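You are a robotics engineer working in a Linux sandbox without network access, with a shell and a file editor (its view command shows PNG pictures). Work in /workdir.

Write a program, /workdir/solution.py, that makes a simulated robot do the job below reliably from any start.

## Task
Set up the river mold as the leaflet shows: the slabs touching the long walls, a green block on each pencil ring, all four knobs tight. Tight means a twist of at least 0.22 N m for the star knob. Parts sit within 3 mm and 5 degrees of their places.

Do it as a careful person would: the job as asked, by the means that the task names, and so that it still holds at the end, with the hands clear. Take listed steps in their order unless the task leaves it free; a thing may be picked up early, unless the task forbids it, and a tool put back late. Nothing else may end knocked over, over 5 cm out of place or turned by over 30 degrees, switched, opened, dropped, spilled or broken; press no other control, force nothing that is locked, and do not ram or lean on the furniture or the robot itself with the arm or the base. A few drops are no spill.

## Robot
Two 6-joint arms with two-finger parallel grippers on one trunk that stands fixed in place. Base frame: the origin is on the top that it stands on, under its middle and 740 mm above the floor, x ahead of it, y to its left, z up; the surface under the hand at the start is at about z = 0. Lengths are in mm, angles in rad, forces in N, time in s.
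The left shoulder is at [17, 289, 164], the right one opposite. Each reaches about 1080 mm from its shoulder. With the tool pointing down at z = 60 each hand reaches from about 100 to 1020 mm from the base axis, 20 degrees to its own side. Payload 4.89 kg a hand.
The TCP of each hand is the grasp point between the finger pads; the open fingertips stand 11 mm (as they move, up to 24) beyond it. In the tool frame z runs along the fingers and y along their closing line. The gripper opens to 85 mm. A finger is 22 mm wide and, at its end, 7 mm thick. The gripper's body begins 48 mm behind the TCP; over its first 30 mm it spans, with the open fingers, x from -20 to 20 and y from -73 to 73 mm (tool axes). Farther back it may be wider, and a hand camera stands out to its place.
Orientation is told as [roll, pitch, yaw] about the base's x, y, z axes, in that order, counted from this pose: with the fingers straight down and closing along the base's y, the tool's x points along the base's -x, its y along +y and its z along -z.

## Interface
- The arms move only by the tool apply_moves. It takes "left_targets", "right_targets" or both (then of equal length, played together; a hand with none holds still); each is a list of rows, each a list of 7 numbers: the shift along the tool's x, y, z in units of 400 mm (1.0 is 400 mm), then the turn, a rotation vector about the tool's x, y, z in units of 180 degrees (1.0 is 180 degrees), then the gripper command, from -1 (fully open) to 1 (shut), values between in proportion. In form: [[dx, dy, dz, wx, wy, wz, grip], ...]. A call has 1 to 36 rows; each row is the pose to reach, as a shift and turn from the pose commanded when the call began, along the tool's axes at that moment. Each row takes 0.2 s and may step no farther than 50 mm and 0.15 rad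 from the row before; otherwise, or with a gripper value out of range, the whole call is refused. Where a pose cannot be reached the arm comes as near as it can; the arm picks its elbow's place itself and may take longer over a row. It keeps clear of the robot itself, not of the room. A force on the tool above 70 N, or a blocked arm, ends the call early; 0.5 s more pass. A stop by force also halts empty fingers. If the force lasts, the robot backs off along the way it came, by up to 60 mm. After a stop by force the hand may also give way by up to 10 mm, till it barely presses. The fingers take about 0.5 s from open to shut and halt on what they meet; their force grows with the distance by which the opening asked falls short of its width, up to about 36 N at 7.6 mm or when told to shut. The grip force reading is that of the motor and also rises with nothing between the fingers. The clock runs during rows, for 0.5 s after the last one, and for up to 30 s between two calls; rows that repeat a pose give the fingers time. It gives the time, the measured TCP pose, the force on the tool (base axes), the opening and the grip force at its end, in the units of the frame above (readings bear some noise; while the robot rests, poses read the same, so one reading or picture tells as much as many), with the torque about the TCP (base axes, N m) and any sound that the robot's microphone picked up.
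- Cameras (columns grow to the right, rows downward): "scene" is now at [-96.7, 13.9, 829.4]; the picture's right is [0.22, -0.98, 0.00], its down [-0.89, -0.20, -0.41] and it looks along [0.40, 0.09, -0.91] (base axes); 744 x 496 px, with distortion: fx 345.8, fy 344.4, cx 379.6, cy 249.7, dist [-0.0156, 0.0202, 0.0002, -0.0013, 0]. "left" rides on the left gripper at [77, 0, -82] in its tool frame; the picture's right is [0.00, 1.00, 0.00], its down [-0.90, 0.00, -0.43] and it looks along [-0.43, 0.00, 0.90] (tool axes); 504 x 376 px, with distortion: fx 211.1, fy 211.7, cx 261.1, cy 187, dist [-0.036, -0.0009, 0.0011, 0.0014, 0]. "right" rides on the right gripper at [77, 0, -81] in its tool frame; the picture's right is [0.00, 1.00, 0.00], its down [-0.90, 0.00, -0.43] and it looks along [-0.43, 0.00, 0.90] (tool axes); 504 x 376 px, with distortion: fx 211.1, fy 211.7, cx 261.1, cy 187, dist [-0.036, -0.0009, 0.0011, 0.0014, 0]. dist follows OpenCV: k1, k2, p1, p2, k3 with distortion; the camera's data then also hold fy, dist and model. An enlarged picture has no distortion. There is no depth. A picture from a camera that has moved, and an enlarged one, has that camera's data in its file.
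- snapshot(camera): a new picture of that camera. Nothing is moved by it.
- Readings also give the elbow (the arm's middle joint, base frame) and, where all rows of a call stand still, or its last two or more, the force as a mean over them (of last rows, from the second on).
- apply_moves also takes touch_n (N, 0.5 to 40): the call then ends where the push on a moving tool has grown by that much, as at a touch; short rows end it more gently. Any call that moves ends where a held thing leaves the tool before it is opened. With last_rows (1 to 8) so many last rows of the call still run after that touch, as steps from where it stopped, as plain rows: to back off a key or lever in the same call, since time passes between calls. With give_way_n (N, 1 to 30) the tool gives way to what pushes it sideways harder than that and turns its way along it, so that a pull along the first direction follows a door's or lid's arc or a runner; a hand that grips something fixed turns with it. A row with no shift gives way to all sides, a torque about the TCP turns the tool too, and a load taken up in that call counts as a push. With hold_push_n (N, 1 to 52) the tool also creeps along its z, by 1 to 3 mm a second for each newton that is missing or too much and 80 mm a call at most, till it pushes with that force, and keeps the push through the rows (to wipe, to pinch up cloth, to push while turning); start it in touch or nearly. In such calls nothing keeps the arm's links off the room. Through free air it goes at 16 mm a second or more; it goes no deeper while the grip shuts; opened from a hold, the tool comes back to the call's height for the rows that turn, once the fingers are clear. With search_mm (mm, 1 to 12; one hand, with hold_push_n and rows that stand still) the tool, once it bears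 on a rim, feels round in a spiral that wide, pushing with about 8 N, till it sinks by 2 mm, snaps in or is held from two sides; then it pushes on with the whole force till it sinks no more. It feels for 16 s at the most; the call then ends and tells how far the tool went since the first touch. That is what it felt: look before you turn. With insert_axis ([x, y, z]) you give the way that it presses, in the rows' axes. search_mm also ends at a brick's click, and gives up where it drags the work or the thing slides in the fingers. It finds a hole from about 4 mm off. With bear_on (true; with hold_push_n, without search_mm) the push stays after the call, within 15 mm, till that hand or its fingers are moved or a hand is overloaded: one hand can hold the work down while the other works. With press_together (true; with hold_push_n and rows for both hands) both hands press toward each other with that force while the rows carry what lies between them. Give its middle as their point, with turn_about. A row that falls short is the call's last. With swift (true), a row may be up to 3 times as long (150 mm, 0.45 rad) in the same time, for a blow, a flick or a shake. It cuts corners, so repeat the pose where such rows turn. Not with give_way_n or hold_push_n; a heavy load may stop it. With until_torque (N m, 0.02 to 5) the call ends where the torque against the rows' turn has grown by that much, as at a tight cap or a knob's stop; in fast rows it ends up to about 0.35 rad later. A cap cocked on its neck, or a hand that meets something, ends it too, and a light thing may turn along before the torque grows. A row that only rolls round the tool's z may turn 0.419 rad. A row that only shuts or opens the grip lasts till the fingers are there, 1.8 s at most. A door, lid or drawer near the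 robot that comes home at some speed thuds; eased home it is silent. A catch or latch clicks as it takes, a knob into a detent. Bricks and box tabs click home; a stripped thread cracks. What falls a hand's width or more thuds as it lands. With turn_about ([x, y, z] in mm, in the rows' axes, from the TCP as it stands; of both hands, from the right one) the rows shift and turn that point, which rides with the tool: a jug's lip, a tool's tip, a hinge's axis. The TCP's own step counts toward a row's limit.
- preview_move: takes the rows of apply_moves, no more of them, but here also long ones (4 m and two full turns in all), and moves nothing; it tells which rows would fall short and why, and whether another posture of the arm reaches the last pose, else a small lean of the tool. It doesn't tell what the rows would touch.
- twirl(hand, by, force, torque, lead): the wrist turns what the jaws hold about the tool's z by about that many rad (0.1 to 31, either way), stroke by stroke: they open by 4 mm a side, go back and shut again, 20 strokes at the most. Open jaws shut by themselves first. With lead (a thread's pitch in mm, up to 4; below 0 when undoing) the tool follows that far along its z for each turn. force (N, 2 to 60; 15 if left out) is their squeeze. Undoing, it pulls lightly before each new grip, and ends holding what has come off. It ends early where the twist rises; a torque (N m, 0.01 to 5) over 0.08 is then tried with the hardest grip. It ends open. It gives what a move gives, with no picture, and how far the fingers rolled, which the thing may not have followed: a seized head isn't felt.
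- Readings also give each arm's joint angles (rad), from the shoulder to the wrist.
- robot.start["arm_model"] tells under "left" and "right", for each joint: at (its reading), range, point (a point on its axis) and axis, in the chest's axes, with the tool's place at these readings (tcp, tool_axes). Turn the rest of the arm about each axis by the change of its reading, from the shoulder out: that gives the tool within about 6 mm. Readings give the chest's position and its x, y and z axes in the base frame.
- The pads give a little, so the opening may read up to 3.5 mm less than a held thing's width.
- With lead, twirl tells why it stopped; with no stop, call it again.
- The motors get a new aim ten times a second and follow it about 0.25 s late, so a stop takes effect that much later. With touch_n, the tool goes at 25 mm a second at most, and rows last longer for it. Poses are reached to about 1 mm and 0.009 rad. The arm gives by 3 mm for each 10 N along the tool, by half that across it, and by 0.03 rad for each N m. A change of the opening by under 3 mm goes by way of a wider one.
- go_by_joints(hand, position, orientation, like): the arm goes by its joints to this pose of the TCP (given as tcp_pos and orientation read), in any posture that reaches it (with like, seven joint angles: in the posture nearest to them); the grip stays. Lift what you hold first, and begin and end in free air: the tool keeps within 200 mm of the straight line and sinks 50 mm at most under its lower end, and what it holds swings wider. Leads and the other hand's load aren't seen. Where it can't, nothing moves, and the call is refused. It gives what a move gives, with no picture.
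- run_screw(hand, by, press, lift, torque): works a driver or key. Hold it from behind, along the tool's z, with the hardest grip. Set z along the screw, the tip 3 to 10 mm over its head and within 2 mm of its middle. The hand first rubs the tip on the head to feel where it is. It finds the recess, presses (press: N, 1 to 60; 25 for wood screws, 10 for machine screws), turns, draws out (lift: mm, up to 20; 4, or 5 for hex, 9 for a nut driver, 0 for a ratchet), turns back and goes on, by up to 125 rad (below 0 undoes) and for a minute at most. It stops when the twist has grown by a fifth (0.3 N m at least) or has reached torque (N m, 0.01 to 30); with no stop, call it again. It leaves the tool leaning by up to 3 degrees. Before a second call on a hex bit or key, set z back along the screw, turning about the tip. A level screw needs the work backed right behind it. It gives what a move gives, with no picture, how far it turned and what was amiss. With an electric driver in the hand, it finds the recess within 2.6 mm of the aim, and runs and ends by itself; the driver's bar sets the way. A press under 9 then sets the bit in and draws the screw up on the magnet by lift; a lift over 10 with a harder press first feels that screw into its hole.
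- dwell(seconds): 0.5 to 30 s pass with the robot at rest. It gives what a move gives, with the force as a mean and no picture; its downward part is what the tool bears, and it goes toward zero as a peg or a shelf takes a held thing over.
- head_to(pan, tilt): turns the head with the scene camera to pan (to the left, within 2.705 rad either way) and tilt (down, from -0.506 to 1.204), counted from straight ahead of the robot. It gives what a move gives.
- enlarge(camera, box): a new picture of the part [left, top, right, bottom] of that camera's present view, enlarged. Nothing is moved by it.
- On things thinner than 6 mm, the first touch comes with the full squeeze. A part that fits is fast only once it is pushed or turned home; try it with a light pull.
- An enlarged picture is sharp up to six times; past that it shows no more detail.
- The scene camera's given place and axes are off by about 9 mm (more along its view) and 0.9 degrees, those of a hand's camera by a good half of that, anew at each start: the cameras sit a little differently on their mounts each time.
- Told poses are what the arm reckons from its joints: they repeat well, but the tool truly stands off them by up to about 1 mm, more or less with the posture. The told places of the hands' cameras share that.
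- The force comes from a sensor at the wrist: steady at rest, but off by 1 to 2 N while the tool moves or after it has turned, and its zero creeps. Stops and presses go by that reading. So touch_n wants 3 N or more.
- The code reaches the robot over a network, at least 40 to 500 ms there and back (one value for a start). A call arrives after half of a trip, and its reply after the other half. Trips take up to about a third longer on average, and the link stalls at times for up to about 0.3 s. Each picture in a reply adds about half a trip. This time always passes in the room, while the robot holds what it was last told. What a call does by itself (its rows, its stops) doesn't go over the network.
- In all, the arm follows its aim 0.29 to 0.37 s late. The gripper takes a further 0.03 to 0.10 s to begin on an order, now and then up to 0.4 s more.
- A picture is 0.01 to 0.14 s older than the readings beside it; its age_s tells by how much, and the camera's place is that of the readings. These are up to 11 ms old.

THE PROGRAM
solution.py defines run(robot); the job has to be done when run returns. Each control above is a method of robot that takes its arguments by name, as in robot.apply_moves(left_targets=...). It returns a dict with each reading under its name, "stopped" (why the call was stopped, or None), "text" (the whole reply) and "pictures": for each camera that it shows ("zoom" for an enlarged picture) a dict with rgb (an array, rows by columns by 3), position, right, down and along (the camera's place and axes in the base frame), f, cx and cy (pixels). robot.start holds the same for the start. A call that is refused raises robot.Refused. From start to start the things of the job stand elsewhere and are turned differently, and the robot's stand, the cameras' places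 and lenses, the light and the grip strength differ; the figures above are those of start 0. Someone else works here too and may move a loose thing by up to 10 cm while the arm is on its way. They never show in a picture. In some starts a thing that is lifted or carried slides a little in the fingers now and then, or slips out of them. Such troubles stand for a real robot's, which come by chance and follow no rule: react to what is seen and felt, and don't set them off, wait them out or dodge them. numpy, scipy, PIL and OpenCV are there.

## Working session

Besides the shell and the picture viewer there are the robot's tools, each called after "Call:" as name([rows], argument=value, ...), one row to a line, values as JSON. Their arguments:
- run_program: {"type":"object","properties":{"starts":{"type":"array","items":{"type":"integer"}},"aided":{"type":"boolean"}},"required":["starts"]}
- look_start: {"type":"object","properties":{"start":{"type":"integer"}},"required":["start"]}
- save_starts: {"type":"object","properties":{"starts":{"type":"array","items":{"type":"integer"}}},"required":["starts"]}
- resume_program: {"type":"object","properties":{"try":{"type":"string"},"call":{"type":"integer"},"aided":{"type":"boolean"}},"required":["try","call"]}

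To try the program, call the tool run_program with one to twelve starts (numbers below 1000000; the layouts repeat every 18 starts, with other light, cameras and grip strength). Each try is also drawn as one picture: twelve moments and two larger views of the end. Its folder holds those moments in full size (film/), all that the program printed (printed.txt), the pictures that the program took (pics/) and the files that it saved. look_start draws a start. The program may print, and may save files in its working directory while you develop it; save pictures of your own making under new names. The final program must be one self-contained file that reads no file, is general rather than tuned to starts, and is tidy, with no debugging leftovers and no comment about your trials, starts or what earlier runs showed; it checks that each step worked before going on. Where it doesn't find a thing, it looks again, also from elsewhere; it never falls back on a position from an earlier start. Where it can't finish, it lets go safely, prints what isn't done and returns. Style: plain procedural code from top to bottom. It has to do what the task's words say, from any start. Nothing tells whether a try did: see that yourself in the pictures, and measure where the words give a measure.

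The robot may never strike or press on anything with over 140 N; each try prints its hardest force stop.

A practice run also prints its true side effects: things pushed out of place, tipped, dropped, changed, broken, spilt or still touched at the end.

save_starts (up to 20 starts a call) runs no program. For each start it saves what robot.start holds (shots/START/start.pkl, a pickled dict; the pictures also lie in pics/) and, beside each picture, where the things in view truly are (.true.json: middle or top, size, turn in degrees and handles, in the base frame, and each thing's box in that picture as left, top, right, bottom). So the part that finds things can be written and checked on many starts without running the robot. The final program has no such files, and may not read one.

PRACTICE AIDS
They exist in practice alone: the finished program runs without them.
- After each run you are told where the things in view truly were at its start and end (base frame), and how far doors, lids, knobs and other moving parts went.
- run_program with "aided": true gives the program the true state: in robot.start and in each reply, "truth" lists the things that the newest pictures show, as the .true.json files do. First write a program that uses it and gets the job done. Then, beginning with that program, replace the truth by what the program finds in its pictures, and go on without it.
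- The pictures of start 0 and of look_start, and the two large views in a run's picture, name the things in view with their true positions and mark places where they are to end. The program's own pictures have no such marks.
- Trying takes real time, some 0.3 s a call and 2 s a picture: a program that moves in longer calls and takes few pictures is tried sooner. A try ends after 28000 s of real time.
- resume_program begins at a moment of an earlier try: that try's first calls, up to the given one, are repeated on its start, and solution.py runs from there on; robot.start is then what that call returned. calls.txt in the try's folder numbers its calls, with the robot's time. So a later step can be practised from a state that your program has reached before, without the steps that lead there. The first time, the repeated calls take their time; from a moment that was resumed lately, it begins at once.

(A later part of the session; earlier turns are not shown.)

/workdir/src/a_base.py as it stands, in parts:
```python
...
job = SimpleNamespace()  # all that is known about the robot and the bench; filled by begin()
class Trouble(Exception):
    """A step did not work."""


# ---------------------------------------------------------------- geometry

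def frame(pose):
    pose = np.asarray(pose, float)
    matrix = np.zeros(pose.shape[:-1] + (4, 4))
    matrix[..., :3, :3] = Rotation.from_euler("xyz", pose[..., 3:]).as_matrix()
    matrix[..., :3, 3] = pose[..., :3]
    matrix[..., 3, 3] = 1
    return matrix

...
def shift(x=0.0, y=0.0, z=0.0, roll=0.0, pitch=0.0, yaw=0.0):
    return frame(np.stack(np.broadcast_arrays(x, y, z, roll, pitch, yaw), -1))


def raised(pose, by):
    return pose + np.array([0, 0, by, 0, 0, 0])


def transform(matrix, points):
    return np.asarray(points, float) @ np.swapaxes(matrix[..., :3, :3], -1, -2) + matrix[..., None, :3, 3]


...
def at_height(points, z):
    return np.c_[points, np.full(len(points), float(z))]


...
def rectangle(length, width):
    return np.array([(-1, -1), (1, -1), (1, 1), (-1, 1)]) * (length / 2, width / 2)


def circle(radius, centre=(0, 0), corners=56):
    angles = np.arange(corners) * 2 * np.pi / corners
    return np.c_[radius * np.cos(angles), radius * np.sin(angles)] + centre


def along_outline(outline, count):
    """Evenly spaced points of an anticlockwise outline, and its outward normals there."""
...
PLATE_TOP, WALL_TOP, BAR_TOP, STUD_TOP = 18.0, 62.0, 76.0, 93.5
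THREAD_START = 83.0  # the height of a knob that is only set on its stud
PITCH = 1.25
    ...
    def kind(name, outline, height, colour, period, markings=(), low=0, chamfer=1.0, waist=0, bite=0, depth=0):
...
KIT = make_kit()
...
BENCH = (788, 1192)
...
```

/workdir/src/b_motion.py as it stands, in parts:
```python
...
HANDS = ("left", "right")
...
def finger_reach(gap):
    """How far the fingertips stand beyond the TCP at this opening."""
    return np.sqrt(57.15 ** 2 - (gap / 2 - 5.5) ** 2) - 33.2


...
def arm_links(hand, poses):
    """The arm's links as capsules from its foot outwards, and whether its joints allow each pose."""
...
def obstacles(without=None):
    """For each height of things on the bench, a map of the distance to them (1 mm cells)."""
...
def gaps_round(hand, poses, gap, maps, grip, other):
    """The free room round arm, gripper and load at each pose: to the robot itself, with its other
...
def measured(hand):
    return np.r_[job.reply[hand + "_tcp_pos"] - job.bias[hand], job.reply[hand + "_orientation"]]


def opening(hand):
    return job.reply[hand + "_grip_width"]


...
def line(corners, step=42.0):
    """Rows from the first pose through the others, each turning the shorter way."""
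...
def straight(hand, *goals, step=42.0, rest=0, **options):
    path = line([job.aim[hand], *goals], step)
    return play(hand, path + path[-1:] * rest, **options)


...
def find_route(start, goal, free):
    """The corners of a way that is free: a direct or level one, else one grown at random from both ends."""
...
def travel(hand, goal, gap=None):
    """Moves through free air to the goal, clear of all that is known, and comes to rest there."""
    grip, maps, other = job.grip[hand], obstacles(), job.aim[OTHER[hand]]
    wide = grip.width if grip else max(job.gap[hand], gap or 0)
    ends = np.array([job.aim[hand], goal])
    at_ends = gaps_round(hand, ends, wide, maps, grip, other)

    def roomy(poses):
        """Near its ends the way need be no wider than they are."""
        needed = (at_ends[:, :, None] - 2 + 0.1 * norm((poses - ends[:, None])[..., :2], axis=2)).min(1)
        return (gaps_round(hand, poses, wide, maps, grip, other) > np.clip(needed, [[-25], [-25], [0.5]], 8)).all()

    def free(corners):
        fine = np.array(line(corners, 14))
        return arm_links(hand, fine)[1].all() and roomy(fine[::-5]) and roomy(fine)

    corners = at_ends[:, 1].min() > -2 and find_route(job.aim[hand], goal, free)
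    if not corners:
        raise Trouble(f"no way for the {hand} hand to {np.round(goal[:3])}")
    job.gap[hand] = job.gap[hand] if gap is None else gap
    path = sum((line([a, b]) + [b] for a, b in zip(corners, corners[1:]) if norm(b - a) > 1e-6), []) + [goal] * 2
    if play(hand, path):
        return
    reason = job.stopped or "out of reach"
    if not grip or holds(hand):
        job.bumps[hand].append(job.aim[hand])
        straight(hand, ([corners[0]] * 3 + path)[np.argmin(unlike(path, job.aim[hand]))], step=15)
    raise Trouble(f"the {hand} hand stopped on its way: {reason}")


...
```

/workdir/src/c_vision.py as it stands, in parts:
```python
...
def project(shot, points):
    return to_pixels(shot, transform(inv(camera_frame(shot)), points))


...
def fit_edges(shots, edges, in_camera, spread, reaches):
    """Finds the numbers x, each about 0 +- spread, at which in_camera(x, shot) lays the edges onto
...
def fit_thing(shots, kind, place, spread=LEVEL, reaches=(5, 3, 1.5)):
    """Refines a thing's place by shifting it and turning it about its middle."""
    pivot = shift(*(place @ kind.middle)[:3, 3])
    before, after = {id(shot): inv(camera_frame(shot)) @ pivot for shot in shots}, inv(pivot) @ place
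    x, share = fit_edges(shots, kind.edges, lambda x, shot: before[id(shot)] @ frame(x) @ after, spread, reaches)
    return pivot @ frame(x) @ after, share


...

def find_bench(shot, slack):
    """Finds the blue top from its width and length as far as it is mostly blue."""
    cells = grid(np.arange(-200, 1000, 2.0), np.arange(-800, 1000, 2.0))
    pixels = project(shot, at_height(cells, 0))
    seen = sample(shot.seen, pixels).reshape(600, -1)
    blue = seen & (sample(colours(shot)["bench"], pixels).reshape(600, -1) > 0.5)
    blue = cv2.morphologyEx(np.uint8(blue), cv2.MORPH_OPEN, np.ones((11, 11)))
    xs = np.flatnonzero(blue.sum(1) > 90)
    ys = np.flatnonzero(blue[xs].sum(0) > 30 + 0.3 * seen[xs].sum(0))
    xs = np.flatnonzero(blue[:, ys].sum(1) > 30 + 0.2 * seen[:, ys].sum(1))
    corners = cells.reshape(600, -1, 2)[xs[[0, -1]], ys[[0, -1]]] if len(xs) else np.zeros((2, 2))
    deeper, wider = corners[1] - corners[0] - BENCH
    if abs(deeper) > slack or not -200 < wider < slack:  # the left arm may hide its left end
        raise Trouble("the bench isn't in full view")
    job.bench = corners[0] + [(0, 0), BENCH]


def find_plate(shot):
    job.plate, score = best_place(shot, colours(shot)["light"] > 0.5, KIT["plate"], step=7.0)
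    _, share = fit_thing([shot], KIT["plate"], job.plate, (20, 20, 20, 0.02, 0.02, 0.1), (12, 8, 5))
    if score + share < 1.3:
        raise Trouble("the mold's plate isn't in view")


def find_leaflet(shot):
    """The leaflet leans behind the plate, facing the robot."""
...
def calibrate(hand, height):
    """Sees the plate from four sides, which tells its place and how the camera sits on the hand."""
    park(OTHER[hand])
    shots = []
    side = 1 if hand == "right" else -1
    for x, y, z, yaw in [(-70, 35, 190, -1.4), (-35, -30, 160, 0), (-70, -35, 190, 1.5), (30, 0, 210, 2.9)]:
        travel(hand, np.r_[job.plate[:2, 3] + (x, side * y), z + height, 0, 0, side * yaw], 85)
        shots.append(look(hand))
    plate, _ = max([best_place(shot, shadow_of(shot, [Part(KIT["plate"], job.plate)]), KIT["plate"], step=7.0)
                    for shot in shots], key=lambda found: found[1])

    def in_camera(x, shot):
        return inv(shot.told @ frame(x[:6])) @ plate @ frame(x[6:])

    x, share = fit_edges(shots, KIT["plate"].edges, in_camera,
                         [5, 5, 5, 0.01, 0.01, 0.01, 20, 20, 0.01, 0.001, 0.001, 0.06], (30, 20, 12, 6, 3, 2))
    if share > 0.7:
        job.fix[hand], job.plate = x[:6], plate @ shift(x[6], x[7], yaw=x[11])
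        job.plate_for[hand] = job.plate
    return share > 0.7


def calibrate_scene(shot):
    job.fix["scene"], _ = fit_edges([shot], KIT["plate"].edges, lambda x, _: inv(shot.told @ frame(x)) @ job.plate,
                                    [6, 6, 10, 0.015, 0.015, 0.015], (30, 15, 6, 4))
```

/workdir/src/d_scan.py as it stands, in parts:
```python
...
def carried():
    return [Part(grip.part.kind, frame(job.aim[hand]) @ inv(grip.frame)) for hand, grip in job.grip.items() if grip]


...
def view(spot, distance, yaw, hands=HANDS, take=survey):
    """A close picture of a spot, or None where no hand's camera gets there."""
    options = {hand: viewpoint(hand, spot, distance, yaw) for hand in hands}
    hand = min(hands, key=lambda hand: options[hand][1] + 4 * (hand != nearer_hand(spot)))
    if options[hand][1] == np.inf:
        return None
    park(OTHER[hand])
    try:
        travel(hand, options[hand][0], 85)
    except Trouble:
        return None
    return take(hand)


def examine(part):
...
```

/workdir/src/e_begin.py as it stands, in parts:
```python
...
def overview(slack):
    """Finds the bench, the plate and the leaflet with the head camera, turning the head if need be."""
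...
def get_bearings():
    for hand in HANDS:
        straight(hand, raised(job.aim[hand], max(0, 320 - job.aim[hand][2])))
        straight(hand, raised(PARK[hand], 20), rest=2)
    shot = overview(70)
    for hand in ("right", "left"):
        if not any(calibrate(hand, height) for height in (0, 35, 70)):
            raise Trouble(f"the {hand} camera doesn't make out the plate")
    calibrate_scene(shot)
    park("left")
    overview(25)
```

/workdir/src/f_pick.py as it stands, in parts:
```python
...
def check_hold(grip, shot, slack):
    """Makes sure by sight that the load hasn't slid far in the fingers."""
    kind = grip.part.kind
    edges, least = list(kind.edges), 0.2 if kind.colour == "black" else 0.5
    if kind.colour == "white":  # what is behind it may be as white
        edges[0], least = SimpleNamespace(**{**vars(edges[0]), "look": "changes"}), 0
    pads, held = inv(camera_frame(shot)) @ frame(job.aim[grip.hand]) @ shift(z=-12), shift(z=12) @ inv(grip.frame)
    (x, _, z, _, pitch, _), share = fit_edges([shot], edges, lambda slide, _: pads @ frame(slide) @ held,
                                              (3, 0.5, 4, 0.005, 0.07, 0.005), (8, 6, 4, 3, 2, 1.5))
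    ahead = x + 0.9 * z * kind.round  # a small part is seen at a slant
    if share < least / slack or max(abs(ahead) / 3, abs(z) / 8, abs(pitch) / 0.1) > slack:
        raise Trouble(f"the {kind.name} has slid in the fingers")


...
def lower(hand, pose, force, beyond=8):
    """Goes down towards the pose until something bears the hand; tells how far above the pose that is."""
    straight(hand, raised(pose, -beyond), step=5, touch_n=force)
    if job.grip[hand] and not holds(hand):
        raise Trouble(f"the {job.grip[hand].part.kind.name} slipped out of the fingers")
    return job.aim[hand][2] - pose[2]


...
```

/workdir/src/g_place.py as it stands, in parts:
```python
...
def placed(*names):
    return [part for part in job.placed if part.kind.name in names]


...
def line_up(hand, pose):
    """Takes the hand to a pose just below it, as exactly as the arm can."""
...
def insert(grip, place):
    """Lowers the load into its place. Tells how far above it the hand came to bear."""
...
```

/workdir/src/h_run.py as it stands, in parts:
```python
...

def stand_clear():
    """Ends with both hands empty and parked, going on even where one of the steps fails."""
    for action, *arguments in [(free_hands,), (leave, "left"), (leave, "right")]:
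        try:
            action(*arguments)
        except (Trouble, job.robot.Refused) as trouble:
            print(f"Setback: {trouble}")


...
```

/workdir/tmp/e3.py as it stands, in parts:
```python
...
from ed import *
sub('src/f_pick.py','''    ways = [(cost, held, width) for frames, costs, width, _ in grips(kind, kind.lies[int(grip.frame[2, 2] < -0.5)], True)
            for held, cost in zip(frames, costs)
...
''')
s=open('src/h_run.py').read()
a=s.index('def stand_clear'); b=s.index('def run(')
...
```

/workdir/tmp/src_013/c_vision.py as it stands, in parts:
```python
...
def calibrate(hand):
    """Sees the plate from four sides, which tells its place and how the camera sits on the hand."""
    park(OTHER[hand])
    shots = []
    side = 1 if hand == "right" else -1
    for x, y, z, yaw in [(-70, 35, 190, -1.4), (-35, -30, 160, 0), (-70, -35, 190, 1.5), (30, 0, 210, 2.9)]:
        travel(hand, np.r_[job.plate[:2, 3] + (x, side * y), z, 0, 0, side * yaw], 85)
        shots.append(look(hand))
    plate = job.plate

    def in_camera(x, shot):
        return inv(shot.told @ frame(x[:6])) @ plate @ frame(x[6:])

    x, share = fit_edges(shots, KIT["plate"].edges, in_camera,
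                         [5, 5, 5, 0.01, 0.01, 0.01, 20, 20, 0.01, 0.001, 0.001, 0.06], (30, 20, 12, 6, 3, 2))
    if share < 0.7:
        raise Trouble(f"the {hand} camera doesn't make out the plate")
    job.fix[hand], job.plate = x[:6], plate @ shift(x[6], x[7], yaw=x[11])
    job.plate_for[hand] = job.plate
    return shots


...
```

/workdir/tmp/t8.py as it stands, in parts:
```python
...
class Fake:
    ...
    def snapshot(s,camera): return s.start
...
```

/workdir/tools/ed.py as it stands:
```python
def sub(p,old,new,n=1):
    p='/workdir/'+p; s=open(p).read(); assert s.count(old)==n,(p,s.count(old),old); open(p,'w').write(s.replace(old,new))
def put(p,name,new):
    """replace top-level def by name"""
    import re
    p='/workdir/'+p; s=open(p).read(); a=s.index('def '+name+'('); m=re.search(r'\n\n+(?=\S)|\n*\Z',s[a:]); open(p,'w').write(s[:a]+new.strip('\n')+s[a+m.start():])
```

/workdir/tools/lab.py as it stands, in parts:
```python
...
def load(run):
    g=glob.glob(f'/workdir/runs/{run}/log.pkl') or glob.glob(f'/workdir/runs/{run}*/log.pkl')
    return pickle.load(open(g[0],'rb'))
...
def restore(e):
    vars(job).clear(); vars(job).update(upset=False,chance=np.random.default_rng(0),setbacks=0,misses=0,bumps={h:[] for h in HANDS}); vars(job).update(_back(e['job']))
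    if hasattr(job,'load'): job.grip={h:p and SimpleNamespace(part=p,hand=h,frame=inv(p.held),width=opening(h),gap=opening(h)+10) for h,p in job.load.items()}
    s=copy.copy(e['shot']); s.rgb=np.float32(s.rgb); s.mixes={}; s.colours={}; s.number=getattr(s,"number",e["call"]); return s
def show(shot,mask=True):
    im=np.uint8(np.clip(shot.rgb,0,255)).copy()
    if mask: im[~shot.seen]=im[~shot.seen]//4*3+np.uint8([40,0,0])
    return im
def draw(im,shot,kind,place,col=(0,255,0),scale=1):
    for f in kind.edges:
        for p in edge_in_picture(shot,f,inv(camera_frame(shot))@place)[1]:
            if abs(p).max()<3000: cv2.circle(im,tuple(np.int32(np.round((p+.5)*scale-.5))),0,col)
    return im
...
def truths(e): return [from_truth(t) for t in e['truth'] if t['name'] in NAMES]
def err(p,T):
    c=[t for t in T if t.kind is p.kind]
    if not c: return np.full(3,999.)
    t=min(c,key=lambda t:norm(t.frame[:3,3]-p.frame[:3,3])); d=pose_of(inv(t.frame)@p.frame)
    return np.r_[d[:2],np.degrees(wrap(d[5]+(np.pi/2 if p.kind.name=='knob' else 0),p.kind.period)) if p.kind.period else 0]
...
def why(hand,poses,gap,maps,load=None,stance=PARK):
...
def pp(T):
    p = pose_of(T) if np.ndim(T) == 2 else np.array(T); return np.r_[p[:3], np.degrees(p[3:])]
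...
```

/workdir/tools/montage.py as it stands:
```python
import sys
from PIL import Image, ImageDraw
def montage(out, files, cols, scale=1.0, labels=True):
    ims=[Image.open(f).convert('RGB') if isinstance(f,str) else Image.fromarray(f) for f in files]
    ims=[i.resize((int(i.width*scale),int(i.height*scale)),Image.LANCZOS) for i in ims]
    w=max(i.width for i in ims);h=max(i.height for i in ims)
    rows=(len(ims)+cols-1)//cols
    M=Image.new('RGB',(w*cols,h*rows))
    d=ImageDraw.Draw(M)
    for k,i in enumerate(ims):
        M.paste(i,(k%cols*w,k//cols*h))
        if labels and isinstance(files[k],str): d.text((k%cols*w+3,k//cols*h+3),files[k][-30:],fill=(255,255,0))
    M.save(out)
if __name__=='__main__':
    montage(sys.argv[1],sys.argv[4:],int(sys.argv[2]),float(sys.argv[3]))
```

View /workdir/tmp/m1.png

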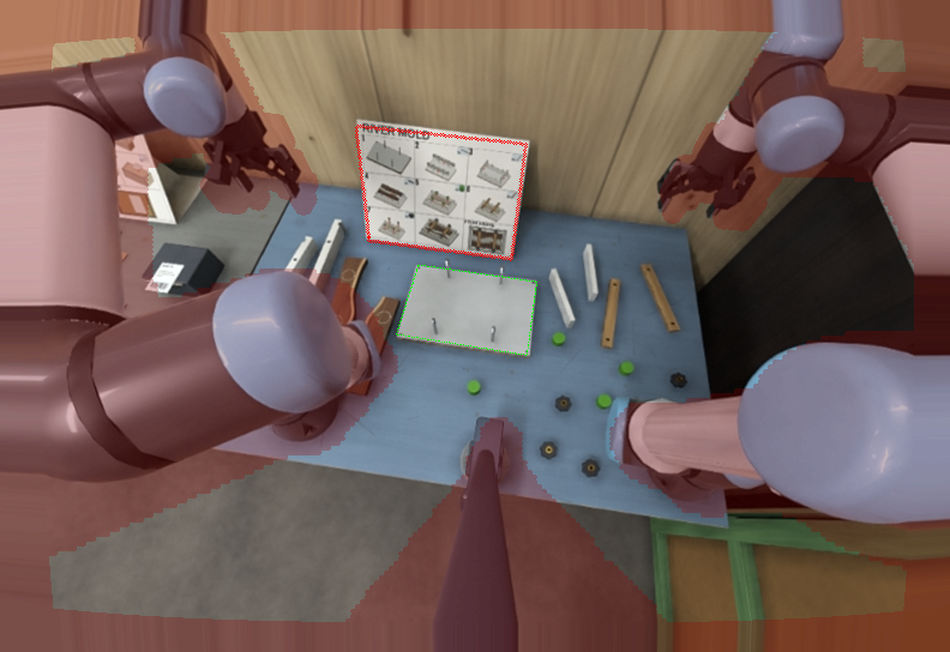

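```bash
cd /workdir && cat > tmp/g2.py <<'EOF'
from lab import *
L=load('020_start102'); s=restore(L[0])
find_bench(s,70); find_plate(s); find_leaflet(s)
a=job.aim['right']; b=np.r_[318,154,190,0,0,-1.4]
P=np.array(line([a,b],60)); print(why('right',P,85,obstacles()))
print(arm_links('right',P)[0][3][1].round())
for r in sorted(glob.glob('runs/020_*')+glob.glob('runs/019_*')):
    L=load(r[5:]); 
    if len(L)>12: print(r[5:],L[1]['job']['bench'][0],L[1]['job']['plate'][:2,3],'->',L[-1]['job']['bench'][0],L[-1]['job']['plate'][:2,3].round(), L[-1]['job']['base']['right'].round())
EOF
./py tmp/g2.py
```

```text
[('armroom', 7.5), ('armroom', 7.5), ('armroom', 7.5), ('armroom', 5.1), ('armroom', 4.8), ('armroom', 7.5), ('armroom', 7.5), ('armroom', 7.5), ('armroom', 7.5)]
[[ -22. -424.  581.]
 [ -13. -433.  582.]
 [   4. -438.  585.]
 [  27. -435.  587.]
 [  54. -424.  589.]
 [  81. -403.  588.]
 [ 107. -375.  584.]
 [ 129. -341.  576.]
 [ 146. -303.  563.]]
019_start14 [ -68. -546.] [345.  56.] -> [ -48. -560.] [367.  41.] [  60. -420.  164.]
019_start17 [ -60. -506.] [346.  82.] -> [ -46. -506.] [368.  90.] [  60. -420.  164.]
019_start36 [ -70. -508.] [350.  87.] -> [ -48. -510.] [368.  91.] [  60. -420.  164.]
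019_start37 [ -38. -510.] [375.  92.] -> [ -46. -506.] [368.  91.] [  60. -420.  164.]
019_start39 [ -62. -498.] [365. 104.] -> [ -48. -510.] [368.  89.] [  60. -420.  164.]
019_start40 [ -58. -506.] [355.  82.] -> [ -48. -504.] [368.  90.] [  60. -420.  164.]
019_start41 [ -18. -506.] [402.  96.] -> [ -18. -506.] [402.  96.] [  60. -420.  164.]
019_start43 [ -46. -508.] [374.  94.] -> [ -46. -506.] [368.  90.] [  60. -420.  164.]
019_start44 [ -46. -538.] [360.  64.] -> [ -46. -508.] [367.  91.] [  60. -420.  164.]
019_start46 [ -64. -516.] [342.  79.] -> [ -48. -508.] [367.  90.] [  60. -420.  164.]
019_start47 [ -54. -524.] [366.  85.] -> [ -48. -510.] [368.  91.] [  60. -420.  164.]
019_start51 [ -34. -514.] [379.  81.] -> [ -48. -508.] [367.  90.] [  60. -420.  164.]
020_start100 [ -38. -508.] [368.  87.] -> [ -46. -508.] [367.  91.] [  60. -420.  164.]
020_start101 [ -50. -506.] [377. 103.] -> [ -48. -512.] [368.  89.] [  60. -420.  164.]
020_start103 [ -44. -518.] [383.  91.] -> [ -48. -510.] [368.  90.] [  60. -420.  164.]
020_start104 [ -42. -548.] [371.  54.] -> [ -46. -558.] [369.  41.] [  60. -420.  164.]
020_start105 [ -34. -512.] [386.  90.] -> [ -50. -508.] [367.  90.] [  60. -420.  164.]
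020_start106 [ -52. -512.] [368.  90.] -> [ -48. -510.] [367.  90.] [  60. -420.  164.]
020_start107 [ -54. -506.] [359.  89.] -> [ -46. -506.] [368.  90.] [  60. -420.  164.]
020_start114 [ -42. -504.] [371.  91.] -> [ -46. -508.] [369.  90.] [  60. -420.  164.]
020_start115 [ -46. -522.] [367.  80.] -> [ -48. -508.] [368.  91.] [  60. -420.  164.]
020_start117 [ -54. -502.] [352.  86.] -> [ -48. -508.] [369.  90.] [  60. -420.  164.]
020_start41 [ -18. -506.] [402.  96.] -> [ -26. -508.] [368.  90.] [  60. -420.  164.]
```

```bash
cd /workdir && cat > tmp/g3.py <<'EOF'
from lab import *
L=load('020_start41'); ks=[k for k,e in enumerate(L) if e['by'][-1]=='overview']; print(ks)
s=restore(L[ks[-1]]); print(job.fix['scene'])
find_bench(s,25); print(job.bench)
im=show(s); draw(im,s,KIT['plate'],job.plate)
for B,c in ((job.bench,(255,0,0)),(np.array([[-48,-508],[740,684]]),(0,255,0))):
  for p in project(s,at_height(B.mean(0)+along_outline(rectangle(*np.ptp(B,axis=0)),200)[0],0)): cv2.circle(im,tuple(np.int32(p)),0,c)
montage('tmp/m1.png',[im],1,1.2)
EOF
./py tmp/g3.py
```

```text
[0, 9]
[ 0.7   1.33  5.12 -0.01  0.01  0.  ]
[[ -26. -508.]
 [ 762.  684.]]
```

View /workdir/tmp/m1.png

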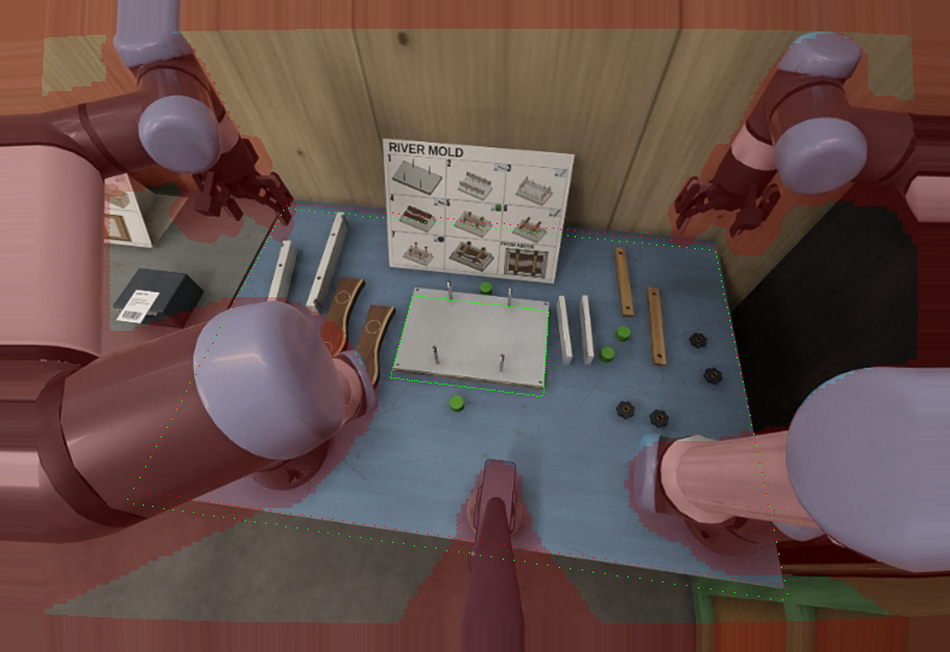

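```bash
cd /workdir && cat > tmp/e4.py <<'EOF'
import sys; sys.path.insert(0,'tools')
from ed import *
put('src/c_vision.py','calibrate_scene','''
def calibrate_scene(shot, seen):
    """Finds how the head camera sits from where it has seen the plate and where that really is."""
    rays = transform(inv(shot.told), [seen[:3, 3], job.plate[:3, 3]])
    turn = np.r_[0, 0, 0, np.cross(*rays) / norm(rays, axis=1).prod()]
    x, _ = fit_edges([shot], KIT["plate"].edges, lambda x, _: inv(shot.told @ frame(turn + x)) @ job.plate,
                     [6, 6, 15, 0.015, 0.015, 0.025], (20, 12, 6, 4))
    job.fix["scene"] = turn + x
''')
sub('src/c_vision.py','''    job.bench = corners[0] + [(0, 0), BENCH]''','''    job.bench = np.minimum(corners[0], job.base["right"][:2] - 80) + [(0, 0), BENCH]  # the arm's foot stands on it''')
sub('src/e_begin.py','''    shot = overview(70)
''','''    shot = overview(70)
    seen = job.plate
''')
sub('src/e_begin.py','calibrate_scene(shot)','calibrate_scene(shot, seen)')
EOF
python3 tmp/e4.py; ./build.sh tools/dev.py; cat > tmp/g4.py <<'EOF'
from lab import *
for r in sorted(glob.glob('runs/020_*')+glob.glob('runs/019_*')+glob.glob('runs/016_*')):
    L=load(r[5:]); ks=[k for k,e in enumerate(L) if e['shot'].camera=='scene']
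    k0=[k for k,e in enumerate(L) if e['shot'].camera!='scene'][:1]; k0=k0[0]-1 if k0 else 0
    s=restore(L[k0]); find_bench(s,70); find_plate(s); seen=job.plate
    job.plate=L[-1]['job']['plate_for'].get('left',shift(368,90,yaw=np.pi/2))
    calibrate_scene(s,seen); find_bench(s,25); find_leaflet(s)
    _,sh=fit_thing([s],KIT['plate'],job.plate,[.001]*6,(4,))
    print(r[5:],job.bench[0],L[-1]['job']['bench'][0],round(sh,2),pp(job.fix['scene']).round(1))
EOF
./py tmp/g4.py
```

```text
016_start10 [ -46. -508.] [ -46. -508.] 1.0 [ 0.5 -2.4 -0.4 -0.8  0.1 -0.4]
016_start11 [ -50. -510.] [ -50. -510.] 1.0 [ 0.3 -2.3  8.6  0.   0.8  0.5]
016_start13 [ -50. -510.] [ -50. -510.] 1.0 [ 0.2  0.8 -2.9 -0.4  0.4 -0.7]
016_start27 [ -48. -506.] [ -48. -506.] 1.0 [ 0.2 -3.1  3.6  0.6  1.2 -0.2]
016_start30 [ -48. -510.] [ -48. -510.] 1.0 [ 1.5 -3.2  7.5 -0.9  0.4 -0.2]
016_start38 [ -48. -510.] [ -48. -510.] 1.0 [ 2.1 -1.6 -2.6  0.1 -0.3  0.7]
016_start5 [ -46. -510.] [ -46. -682.] 1.0 [ 1.2 -1.3 -9.1 -1.   0.9 -0.3]
016_start6 [ -46. -506.] [ -48. -506.] 1.0 [ 0.2 -1.7  2.  -0.2  0.4  0.5]
019_start14 [ -48. -560.] [ -48. -560.] 1.0 [ 1.  -2.7 11.7  0.7  0.8  0.1]
019_start17 [ -46. -506.] [ -46. -506.] 1.0 [ 0.8 -3.9 -8.2  0.9 -0.3  0.4]
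019_start36 [ -48. -510.] [ -48. -510.] 1.0 [ 1.9 -1.9 11.6  1.   0.3  0. ]
019_start37 [ -46. -506.] [ -46. -506.] 0.99 [-0.4 -1.1 -7.3 -0.4 -0.2  0.2]
019_start39 [ -48. -510.] [ -48. -510.] 1.0 [ 0.3  1.4 10.8  0.4  0.7 -0.9]
019_start40 [ -48. -504.] [ -48. -504.] 0.99 [ 0.4 -4.6 -4.1  0.5 -0.4 -0.3]
019_start41 [ -48. -508.] [ -18. -506.] 1.0 [ 0.7  1.2 -5.6 -1.8  0.2  0. ]
019_start43 [ -46. -508.] [ -46. -506.] 1.0 [ 1.6 -5.6  7.4 -0.7  0.2  0.4]
019_start44 [ -46. -506.] [ -46. -508.] 1.0 [ 0.7 -2.3 -6.7  0.1 -1.5  1.3]
019_start46 [ -48. -508.] [ -48. -508.] 1.0 [ 1.2 -3.1 -0.2  1.1 -0.4  0.5]
019_start47 [ -48. -510.] [ -48. -510.] 1.0 [ 1.7 -1.4 13.3  0.1 -0.3 -0. ]
019_start51 [ -48. -506.] [ -48. -508.] 1.0 [ -0.5   1.9 -11.   -0.5  -0.5   0.2]
020_start100 [ -46. -508.] [ -46. -508.] 1.0 [ -0.1   1.1 -12.8  -0.2  -0.4   0. ]
020_start101 [ -48. -512.] [ -48. -512.] 1.0 [ 2.2 -4.2 15.5 -0.7  0.7  0.5]
020_start102 [ -46. -510.] [  59.9 -420. ] 1.0 [ 1.4 -1.1 -2.3 -1.2  1.4 -0.5]
020_start103 [ -48. -510.] [ -48. -510.] 1.0 [ 0.9 -0.1 13.8 -0.7  0.1 -0.2]
020_start104 [ -46. -560.] [ -46. -558.] 1.0 [-0.1  0.3 -1.4 -0.3  0.5  0.3]
020_start105 [ -48. -508.] [ -50. -508.] 1.0 [-0.3  3.  -0.8 -0.8  0.   0.6]
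020_start106 [ -48. -510.] [ -48. -510.] 1.0 [ 0.9 -0.6  9.2 -0.2  0.1 -0.3]
020_start107 [ -46. -506.] [ -46. -506.] 1.0 [-0.3 -0.9  4.7  0.3  0.1 -0.3]
020_start114 [ -46. -508.] [ -46. -508.] 1.0 [ 0.9 -0.7 -3.9 -0.4  0.1  0.6]
020_start115 [ -48. -506.] [ -48. -508.] 1.0 [-0.5  2.   3.8  0.  -0.6  0.2]
020_start117 [ -48. -508.] [ -48. -508.] 1.0 [ 1.3  0.6 -6.9  0.7  0.   0.3]
020_start41 [ -48. -508.] [ -26. -508.] 1.0 [ 0.5  1.3 -5.7 -1.8  0.2  0.1]
```

```bash
cd /workdir && cat > tmp/e5.py <<'EOF'
import sys; sys.path.insert(0,'tools')
from ed import *
sub('src/a_base.py','''    """A step did not work."""
''','''    """A step did not work."""


def works(action, *arguments):
    """Tells whether an action went through. A setback is only reported."""
    try:
        action(*arguments)
    except (Trouble, job.robot.Refused) as trouble:
        print(f"Setback: {trouble}")
        return False
    return True
''')
sub('src/b_motion.py','''        return (gaps_round(hand, poses, wide, maps, grip, other) > np.clip(needed, [[-25], [-25], [0.5]], 8)).all()
''','''        needed = np.clip(needed, [[-25], [-25], [0.5]], [[margin], [margin], [8]])
        return (gaps_round(hand, poses, wide, maps, grip, other) > needed).all()
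''')
sub('src/b_motion.py','''    corners = at_ends[:, 1].min() > -2 and find_route(job.aim[hand], goal, free)
    if not corners:
''','''    for margin in (8, 1):
        corners = at_ends[:, 1].min() > -2 and find_route(job.aim[hand], goal, free)
        if corners:
            break
    else:
''')
sub('src/c_vision.py','''    if share > 0.7:
        job.fix[hand], job.plate = x[:6], plate @ shift(x[6], x[7], yaw=x[11])
        job.plate_for[hand] = job.plate
    return share > 0.7
''','''    if share < 0.7:
        raise Trouble(f"the {hand} camera doesn't make out the plate")
    job.fix[hand], job.plate = x[:6], plate @ shift(x[6], x[7], yaw=x[11])
    job.plate_for[hand] = job.plate
''')
sub('src/e_begin.py','''        if not any(calibrate(hand, height) for height in (0, 35, 70)):
            raise Trouble(f"the {hand} camera doesn't make out the plate")''','''        if not any(works(calibrate, hand, height) for height in (0, 35, 70)):
            raise Trouble(f"the {hand} camera can't be calibrated")''')
sub('src/e_begin.py','''        try:
            find_bench(shot, slack)
            if not job.plate_for:
                find_plate(shot)
            find_leaflet(shot)
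            return shot
        except Trouble as trouble:
            print(f"Setback: {trouble}")
''','''        if works(find_bench, shot, slack) and (job.plate_for or works(find_plate, shot)) and works(find_leaflet, shot):
            return shot
''')
sub('src/d_scan.py','''    try:
        travel(hand, options[hand][0], 85)
    except Trouble:
        return None
    return take(hand)
''','''    return take(hand) if works(travel, hand, options[hand][0], 85) else None
''')
put('src/h_run.py','stand_clear','''
def stand_clear():
    works(free_hands)
    for hand in HANDS:
        works(leave, hand)
''')
EOF
python3 tmp/e5.py; ./build.sh tools/dev.py; ./pr 020_start114 'short wall' 170 | sed 's/grooves.*//' ; ./pr 020 'CHECK_HOLD short' 100 | grep -v == | cut -c23- | tr '\n' ' '; grep -n -A12 "PICK short" runs/020_start103/log.txt | cut -c1-200 | sed -n 14,28p
```

```text
== /workdir/runs/020_start114
PICK short wall right [ 534.07 -192.15 0.01 -0. 0. 27.12] grip [ 0. 0. 47.95 0. 0. 0. ] gap 22.0 final True 
CHECK_HOLD short wall [-2.7 -0.31 -1.1 -2.7 0.69]
INSERT short wall -0.1
INSTALL short wall [0. 0.] 
PICK short wall right [472.79 -97.11 0.04 -0.01 0. 5.39] grip [ 0. 0. 47.95 0. 0. 0. ] gap 22.0 final True 
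CHECK_HOLD short wall [-3.06 -1.83 -2.48 -3.06 0.89]
INSTALL short wall [105.93 -50.6 ] 
Setback: the short wall has slid in the fingers
PUT_DOWN short wall [ 446. -124. 0. 0. 0. 0.] [ 446.4 -124. 47.7 0. -0.14 0. ]
PICK short wall right [ 446.66 -123.1 0.01 -0. 0. 0.01] grip [ 0. 0. 47.95 0. 0. 0. ] gap 22.0 final True 
CHECK_HOLD short wall [-3.74 -1.77 -2.61 -3.74 0.88]
INSTALL short wall [ 79.85 -76.98] 
Setback: the short wall has slid in the fingers
PUT_DOWN short wall [ 446. -160. 0. 0. 0. -24.82] [ 446.81 -160.37 48.29 -0. -0.18 -24.82]
PICK short wall right [ 445.88 -159.16 0.03 -0. -0. -24.94] grip [ 0. 0. 47.95 0. 0. 180. ] gap 22.0 final True 
CHECK_HOLD short wall [-3.18 -1.63 -2.61 -3.18 0.88]
INSTALL short wall [ 77.77 -113.82] 
Setback: the short wall has slid in the fingers
PUT_DOWN short wall [ 446. -160. 0. 0. 0. 156.42] [ 446.58 -160.25 48.32 -0. -0.03 -23.58]
PICK short wall right [ 446.33 -159.07 0.01 0. 0. 156.43] grip [ 0. 0. 47.95 0. 0. 180. ] gap 22.0 final True 
CHECK_HOLD short wall [-3.4 -3.01 -1.3 -3.4 0.86]
INSERT short wall 0.1
INSTALL short wall [0. 0.] 
[ 0.62 -7.97 1.96 0.62 0.93] [-0.14 -4.39 -1.99 -0.14 0.96] [ 0.57 -0.31 -0.23 0.57 0.52] [-0.41 -0.08 -0.69 -0.41 0.27] [0.62 0.27 0.3 0.62 0.58] [0.41 0.21 0.06 0.41 0.53] [1.67 1.76 1.43 1.67 0.87] [1.31 2.35 1.39 1.31 0.73] [0.36 0.27 0.35 0.36 0.56] [0.44 0.23 0.26 0.44 0.53] [ 0.33 -0.17 0.61 0.33 0.63] [ 1.29 -0.12 -0.07 1.29 0.57] [-0.43 3.71 0.91 -0.43 0.57] [0.17 5.34 0.06 0.17 0.96] [-2.7 -0.31 -1.1 -2.7 0.69] [-3.06 -1.83 -2.48 -3.06 0.89] [-3.74 -1.77 -2.61 -3.74 0.88] [-3.18 -1.63 -2.61 -3.18 0.88] [-3.4 -3.01 -1.3 -3.4 0.86] [ 0.02 -3.02 -2.34 0.02 0.95] [ 0. -1.91 -1.52 0. 0.85] [0.51 0.52 0.17 0.51 0.62] [0.2 0.22 0.12 0.2 0.57] [ 0.18 -0.46 -0.38 0.18 0.53] [ 0.17 -0.47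 -0.4 0.17 0.53] --
114:PICK short wall right [ 472.64 -423.76    0.01   -0.01   -0.    166.9 ] grip [ -1.93   0.    47.8    0.     8.59 180.  ] gap 22.0 final True grooves 0.0 loose 13 t 179.2
115-   .100 t=182.7 r pick_up>travel [ 478.  -424.8   80.2    0.2    8.7  -12.9] F [1.5, -0.2, -0.4] T [0.03, 0.23, 0.04] w 21.1 
116-   .101 look#40 right pick_up>pick_up [-0.15 -0.07  0.06  0.18  0.14  0.26]
117-   .102 t=185.8 r pick_up>pick_up [ 475.8 -423.7   48.     0.2    8.7  -13.4] F [0.1, -0.2, 0.2] T [0.01, -0.02, 0.0] w 21.1 
118-   .103 t=187.8 r pick_up>set_gap [ 475.7 -423.5   48.    -0.2    8.5  -13.4] F [0.3, 0.0, 0.3] T [-0.02, -0.01, -0.01] w 12.1 
119-   .104 look#41 right pick_up>pick_up [-0.1   0.82 -0.34 -0.27 -0.08 -0.3 ]
120-   .105 t=189.5 r pick_up>pick_up [ 478.9 -425.1   81.1    0.3    8.5  -12.9] F [-0.1, -0.1, -0.2] T [0.01, -0.04, -0.05] w 0.0 
121-Setback: the short wall didn't come up with the hand
122-   [106 t=190.4 r free_hands>get_clear [ 478.9 -425.    81.     0.3    8.5  -12.9] F [0.1, -0.5, 0.2] T [0.07, 0.02, 0.03] w 0.0 stopped in row 1 (right hand): the held thing left the tool; the co
123-   .107 t=192.4 r free_hands>get_clear [ 479.8 -424.9  100.1    0.3    8.5  -12.9] F [-0.2, 0.4, -0.2] T [-0.06, -0.04, 0.01] w 0.0 
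124-   .108 look#42 left fetch>search [-1.45 -0.06  1.67  0.25  0.17  0.21]
125-   .109 look#43 right fetch>search [-0.28  0.49 -0.19  0.21  0.02  0.26]
126-   .110 look#44 scene fetch>search 
--
```

```bash
cd /workdir && ./pr 020_start114 'CHECK_HOLD' 100 | tr '\n' ' '; cat > tmp/g5.py <<'EOF'
from lab import *
L=load('020_start114'); ims=[]
ks=[k for k,e in enumerate(L) if e['by'][-1]=='line_up' and e['tag']=='short wall']; print(ks, pp(L[-1]['job']['fix']['right']))
for k in ks[1:3]:
    s=restore(L[k]); im=show(s,False); im=cv2.resize(im,None,fx=2,fy=2)
    p=carried()[0]; draw(im,s,p.kind,p.frame,scale=2); print(err(p,truths(L[k])))
    ims.append(im[100:750,250:900])
montage('tmp/m1.png',ims,2,.8)
EOF
./py tmp/g5.py
```

```text
== /workdir/runs/020_start114 CHECK_HOLD long wall [0.14 1.32 0.31 0.14 0.84] CHECK_HOLD long wall [ 0.22 0.67 -0.01 0.22 0.88] CHECK_HOLD short wall [-2.7 -0.31 -1.1 -2.7 0.69] CHECK_HOLD short wall [-3.06 -1.83 -2.48 -3.06 0.89] CHECK_HOLD short wall [-3.74 -1.77 -2.61 -3.74 0.88] CHECK_HOLD short wall [-3.18 -1.63 -2.61 -3.18 0.88] CHECK_HOLD short wall [-3.4 -3.01 -1.3 -3.4 0.86] CHECK_HOLD slab [ 0.71 0.05 -0.36 0.71 0.99] CHECK_HOLD slab [ 0.37 0.09 -0.69 0.37 0.99] CHECK_HOLD block [ 0.81 -0.37 -0.77 0.47 1. ] CHECK_HOLD block [ 0.82 -0.29 -0.08 0.56 1. ] CHECK_HOLD block [ 0.63 -0.35 -0.54 0.31 1. ] CHECK_HOLD block [ 0.86 -1.03 -0.28 -0.07 1. ] CHECK_HOLD bar [0.4 0.33 0.02 0.4 0.92] CHECK_HOLD bar [0.6 0.27 0.04 0.6 0.88] CHECK_HOLD knob [0.35 0.4 0. 0.71 0.4 ] CHECK_HOLD knob [-0.36 1.4 -0.02 0.89 0.84] CHECK_HOLD knob [-0.09 0.82 0.21 0.64 0.55] CHECK_HOLD knob [-1.9 2.87 -0.3 0.69 0.99] [34, 35, 36, 41, 42, 49, 50, 57, 58, 65] [ 3.45  2.86 17.49  0.04  0.01  0.05]
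[ 1.05 -0.61 -0.36]
[ 0.84 -0.16  0.16]
```

View /workdir/tmp/m1.png

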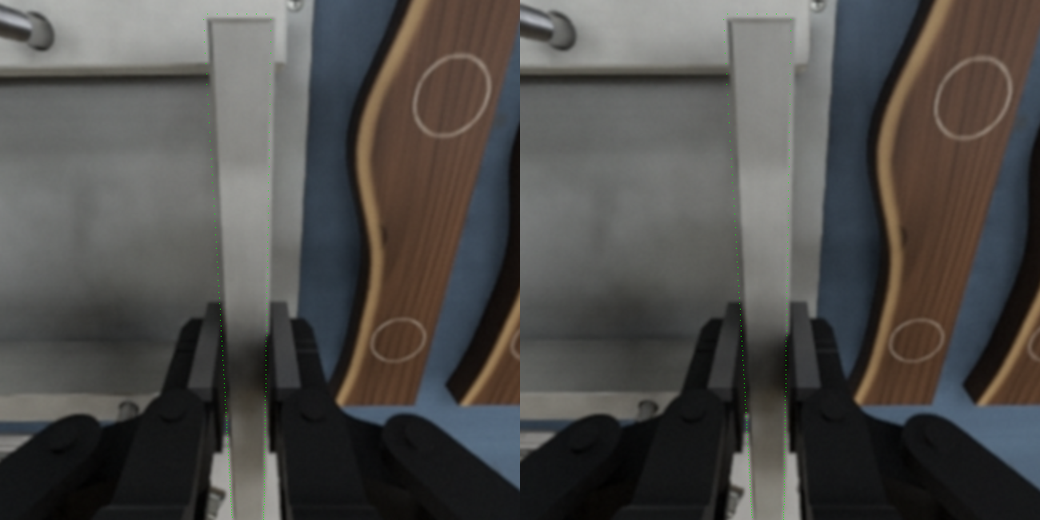

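```bash
cd /workdir && cat > tmp/e6.py <<'EOF'
import sys; sys.path.insert(0,'tools')
from ed import *
sub('src/f_pick.py','''    if share < least / slack or max(abs(ahead) / 3, abs(z) / 8, abs(pitch) / 0.1) > slack:''','''    limits = (4.5 if kind.name == "short wall" else 3, 8, 0.1)
    if share < least / slack or (np.abs([ahead, z, pitch]) > np.multiply(limits, slack)).any():''')
EOF
python3 tmp/e6.py; cat > tools/x4.py <<'EOF'


# how the knob's angle follows the torque asked for
def steps():
    for yaw in (np.pi, 0):
        yield "long wall", shift(yaw=yaw) @ shift(0, 85, PLATE_TOP)
    yield "bar", shift(70, 0, WALL_TOP, yaw=np.pi / 2)
    for y in (85, -85):
        yield "knob", shift(70, y, THREAD_START)
def tighten(grip, place):
    hand, knob = grip.hand, grip.part
    pose = np.r_[place[:2, 3], THREAD_START + 4 + finger_reach(grip.width), 0, 0, job.aim[hand][5]]
    travel(hand, raised(pose, 35), grip.width + 10)
    line_up(hand, raised(pose, 22))
    lower(hand, pose, 8, 0)
    def yaw():
        job.robot.snapshot(camera=hand)
        t = min([t for t in DEV.truth if t['name'] == 'star knob'], key=lambda t: norm(t['centre'][:2] - place[:2, 3]))
        return t['yaw'], t['foot_top_z'][0]
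    def tw(T):
        job.reply = job.robot.twirl(hand=hand, by=31, force=15, torque=T, lead=PITCH)
        job.aim[hand], job.gap[hand] = measured(hand), opening(hand)
        text = [l for l in job.reply['text'].split('\n') if l.startswith(('fingers', 'strokes', 'stopped'))]
        print('TWIST', T, yaw(), job.reply['clock'], ' '.join(text)[16:])
        if job.aim[hand][2] < pose[2] - 5:
            straight(hand, raised(job.aim[hand], 3), rest=2)
        return any('stopped' in l for l in text)
    print('TWIST start', yaw())
    seq = (0.35, 0.35, 0.5, 0.7, 1.0, 1.5) if len(placed('knob')) == 1 else (0.12, 0.22, 0.35, 0.5, 0.7, 1.0)
    for _ in range(5):
        if tw(seq[0]): break
    for T in seq[1:]: tw(T)
    straight(hand, raised(job.aim[hand], 50), rest=2)
EOF
./build.sh tools/x4.py tools/dev.py; python3 -c "import solution"
```

```text
(no output)
```

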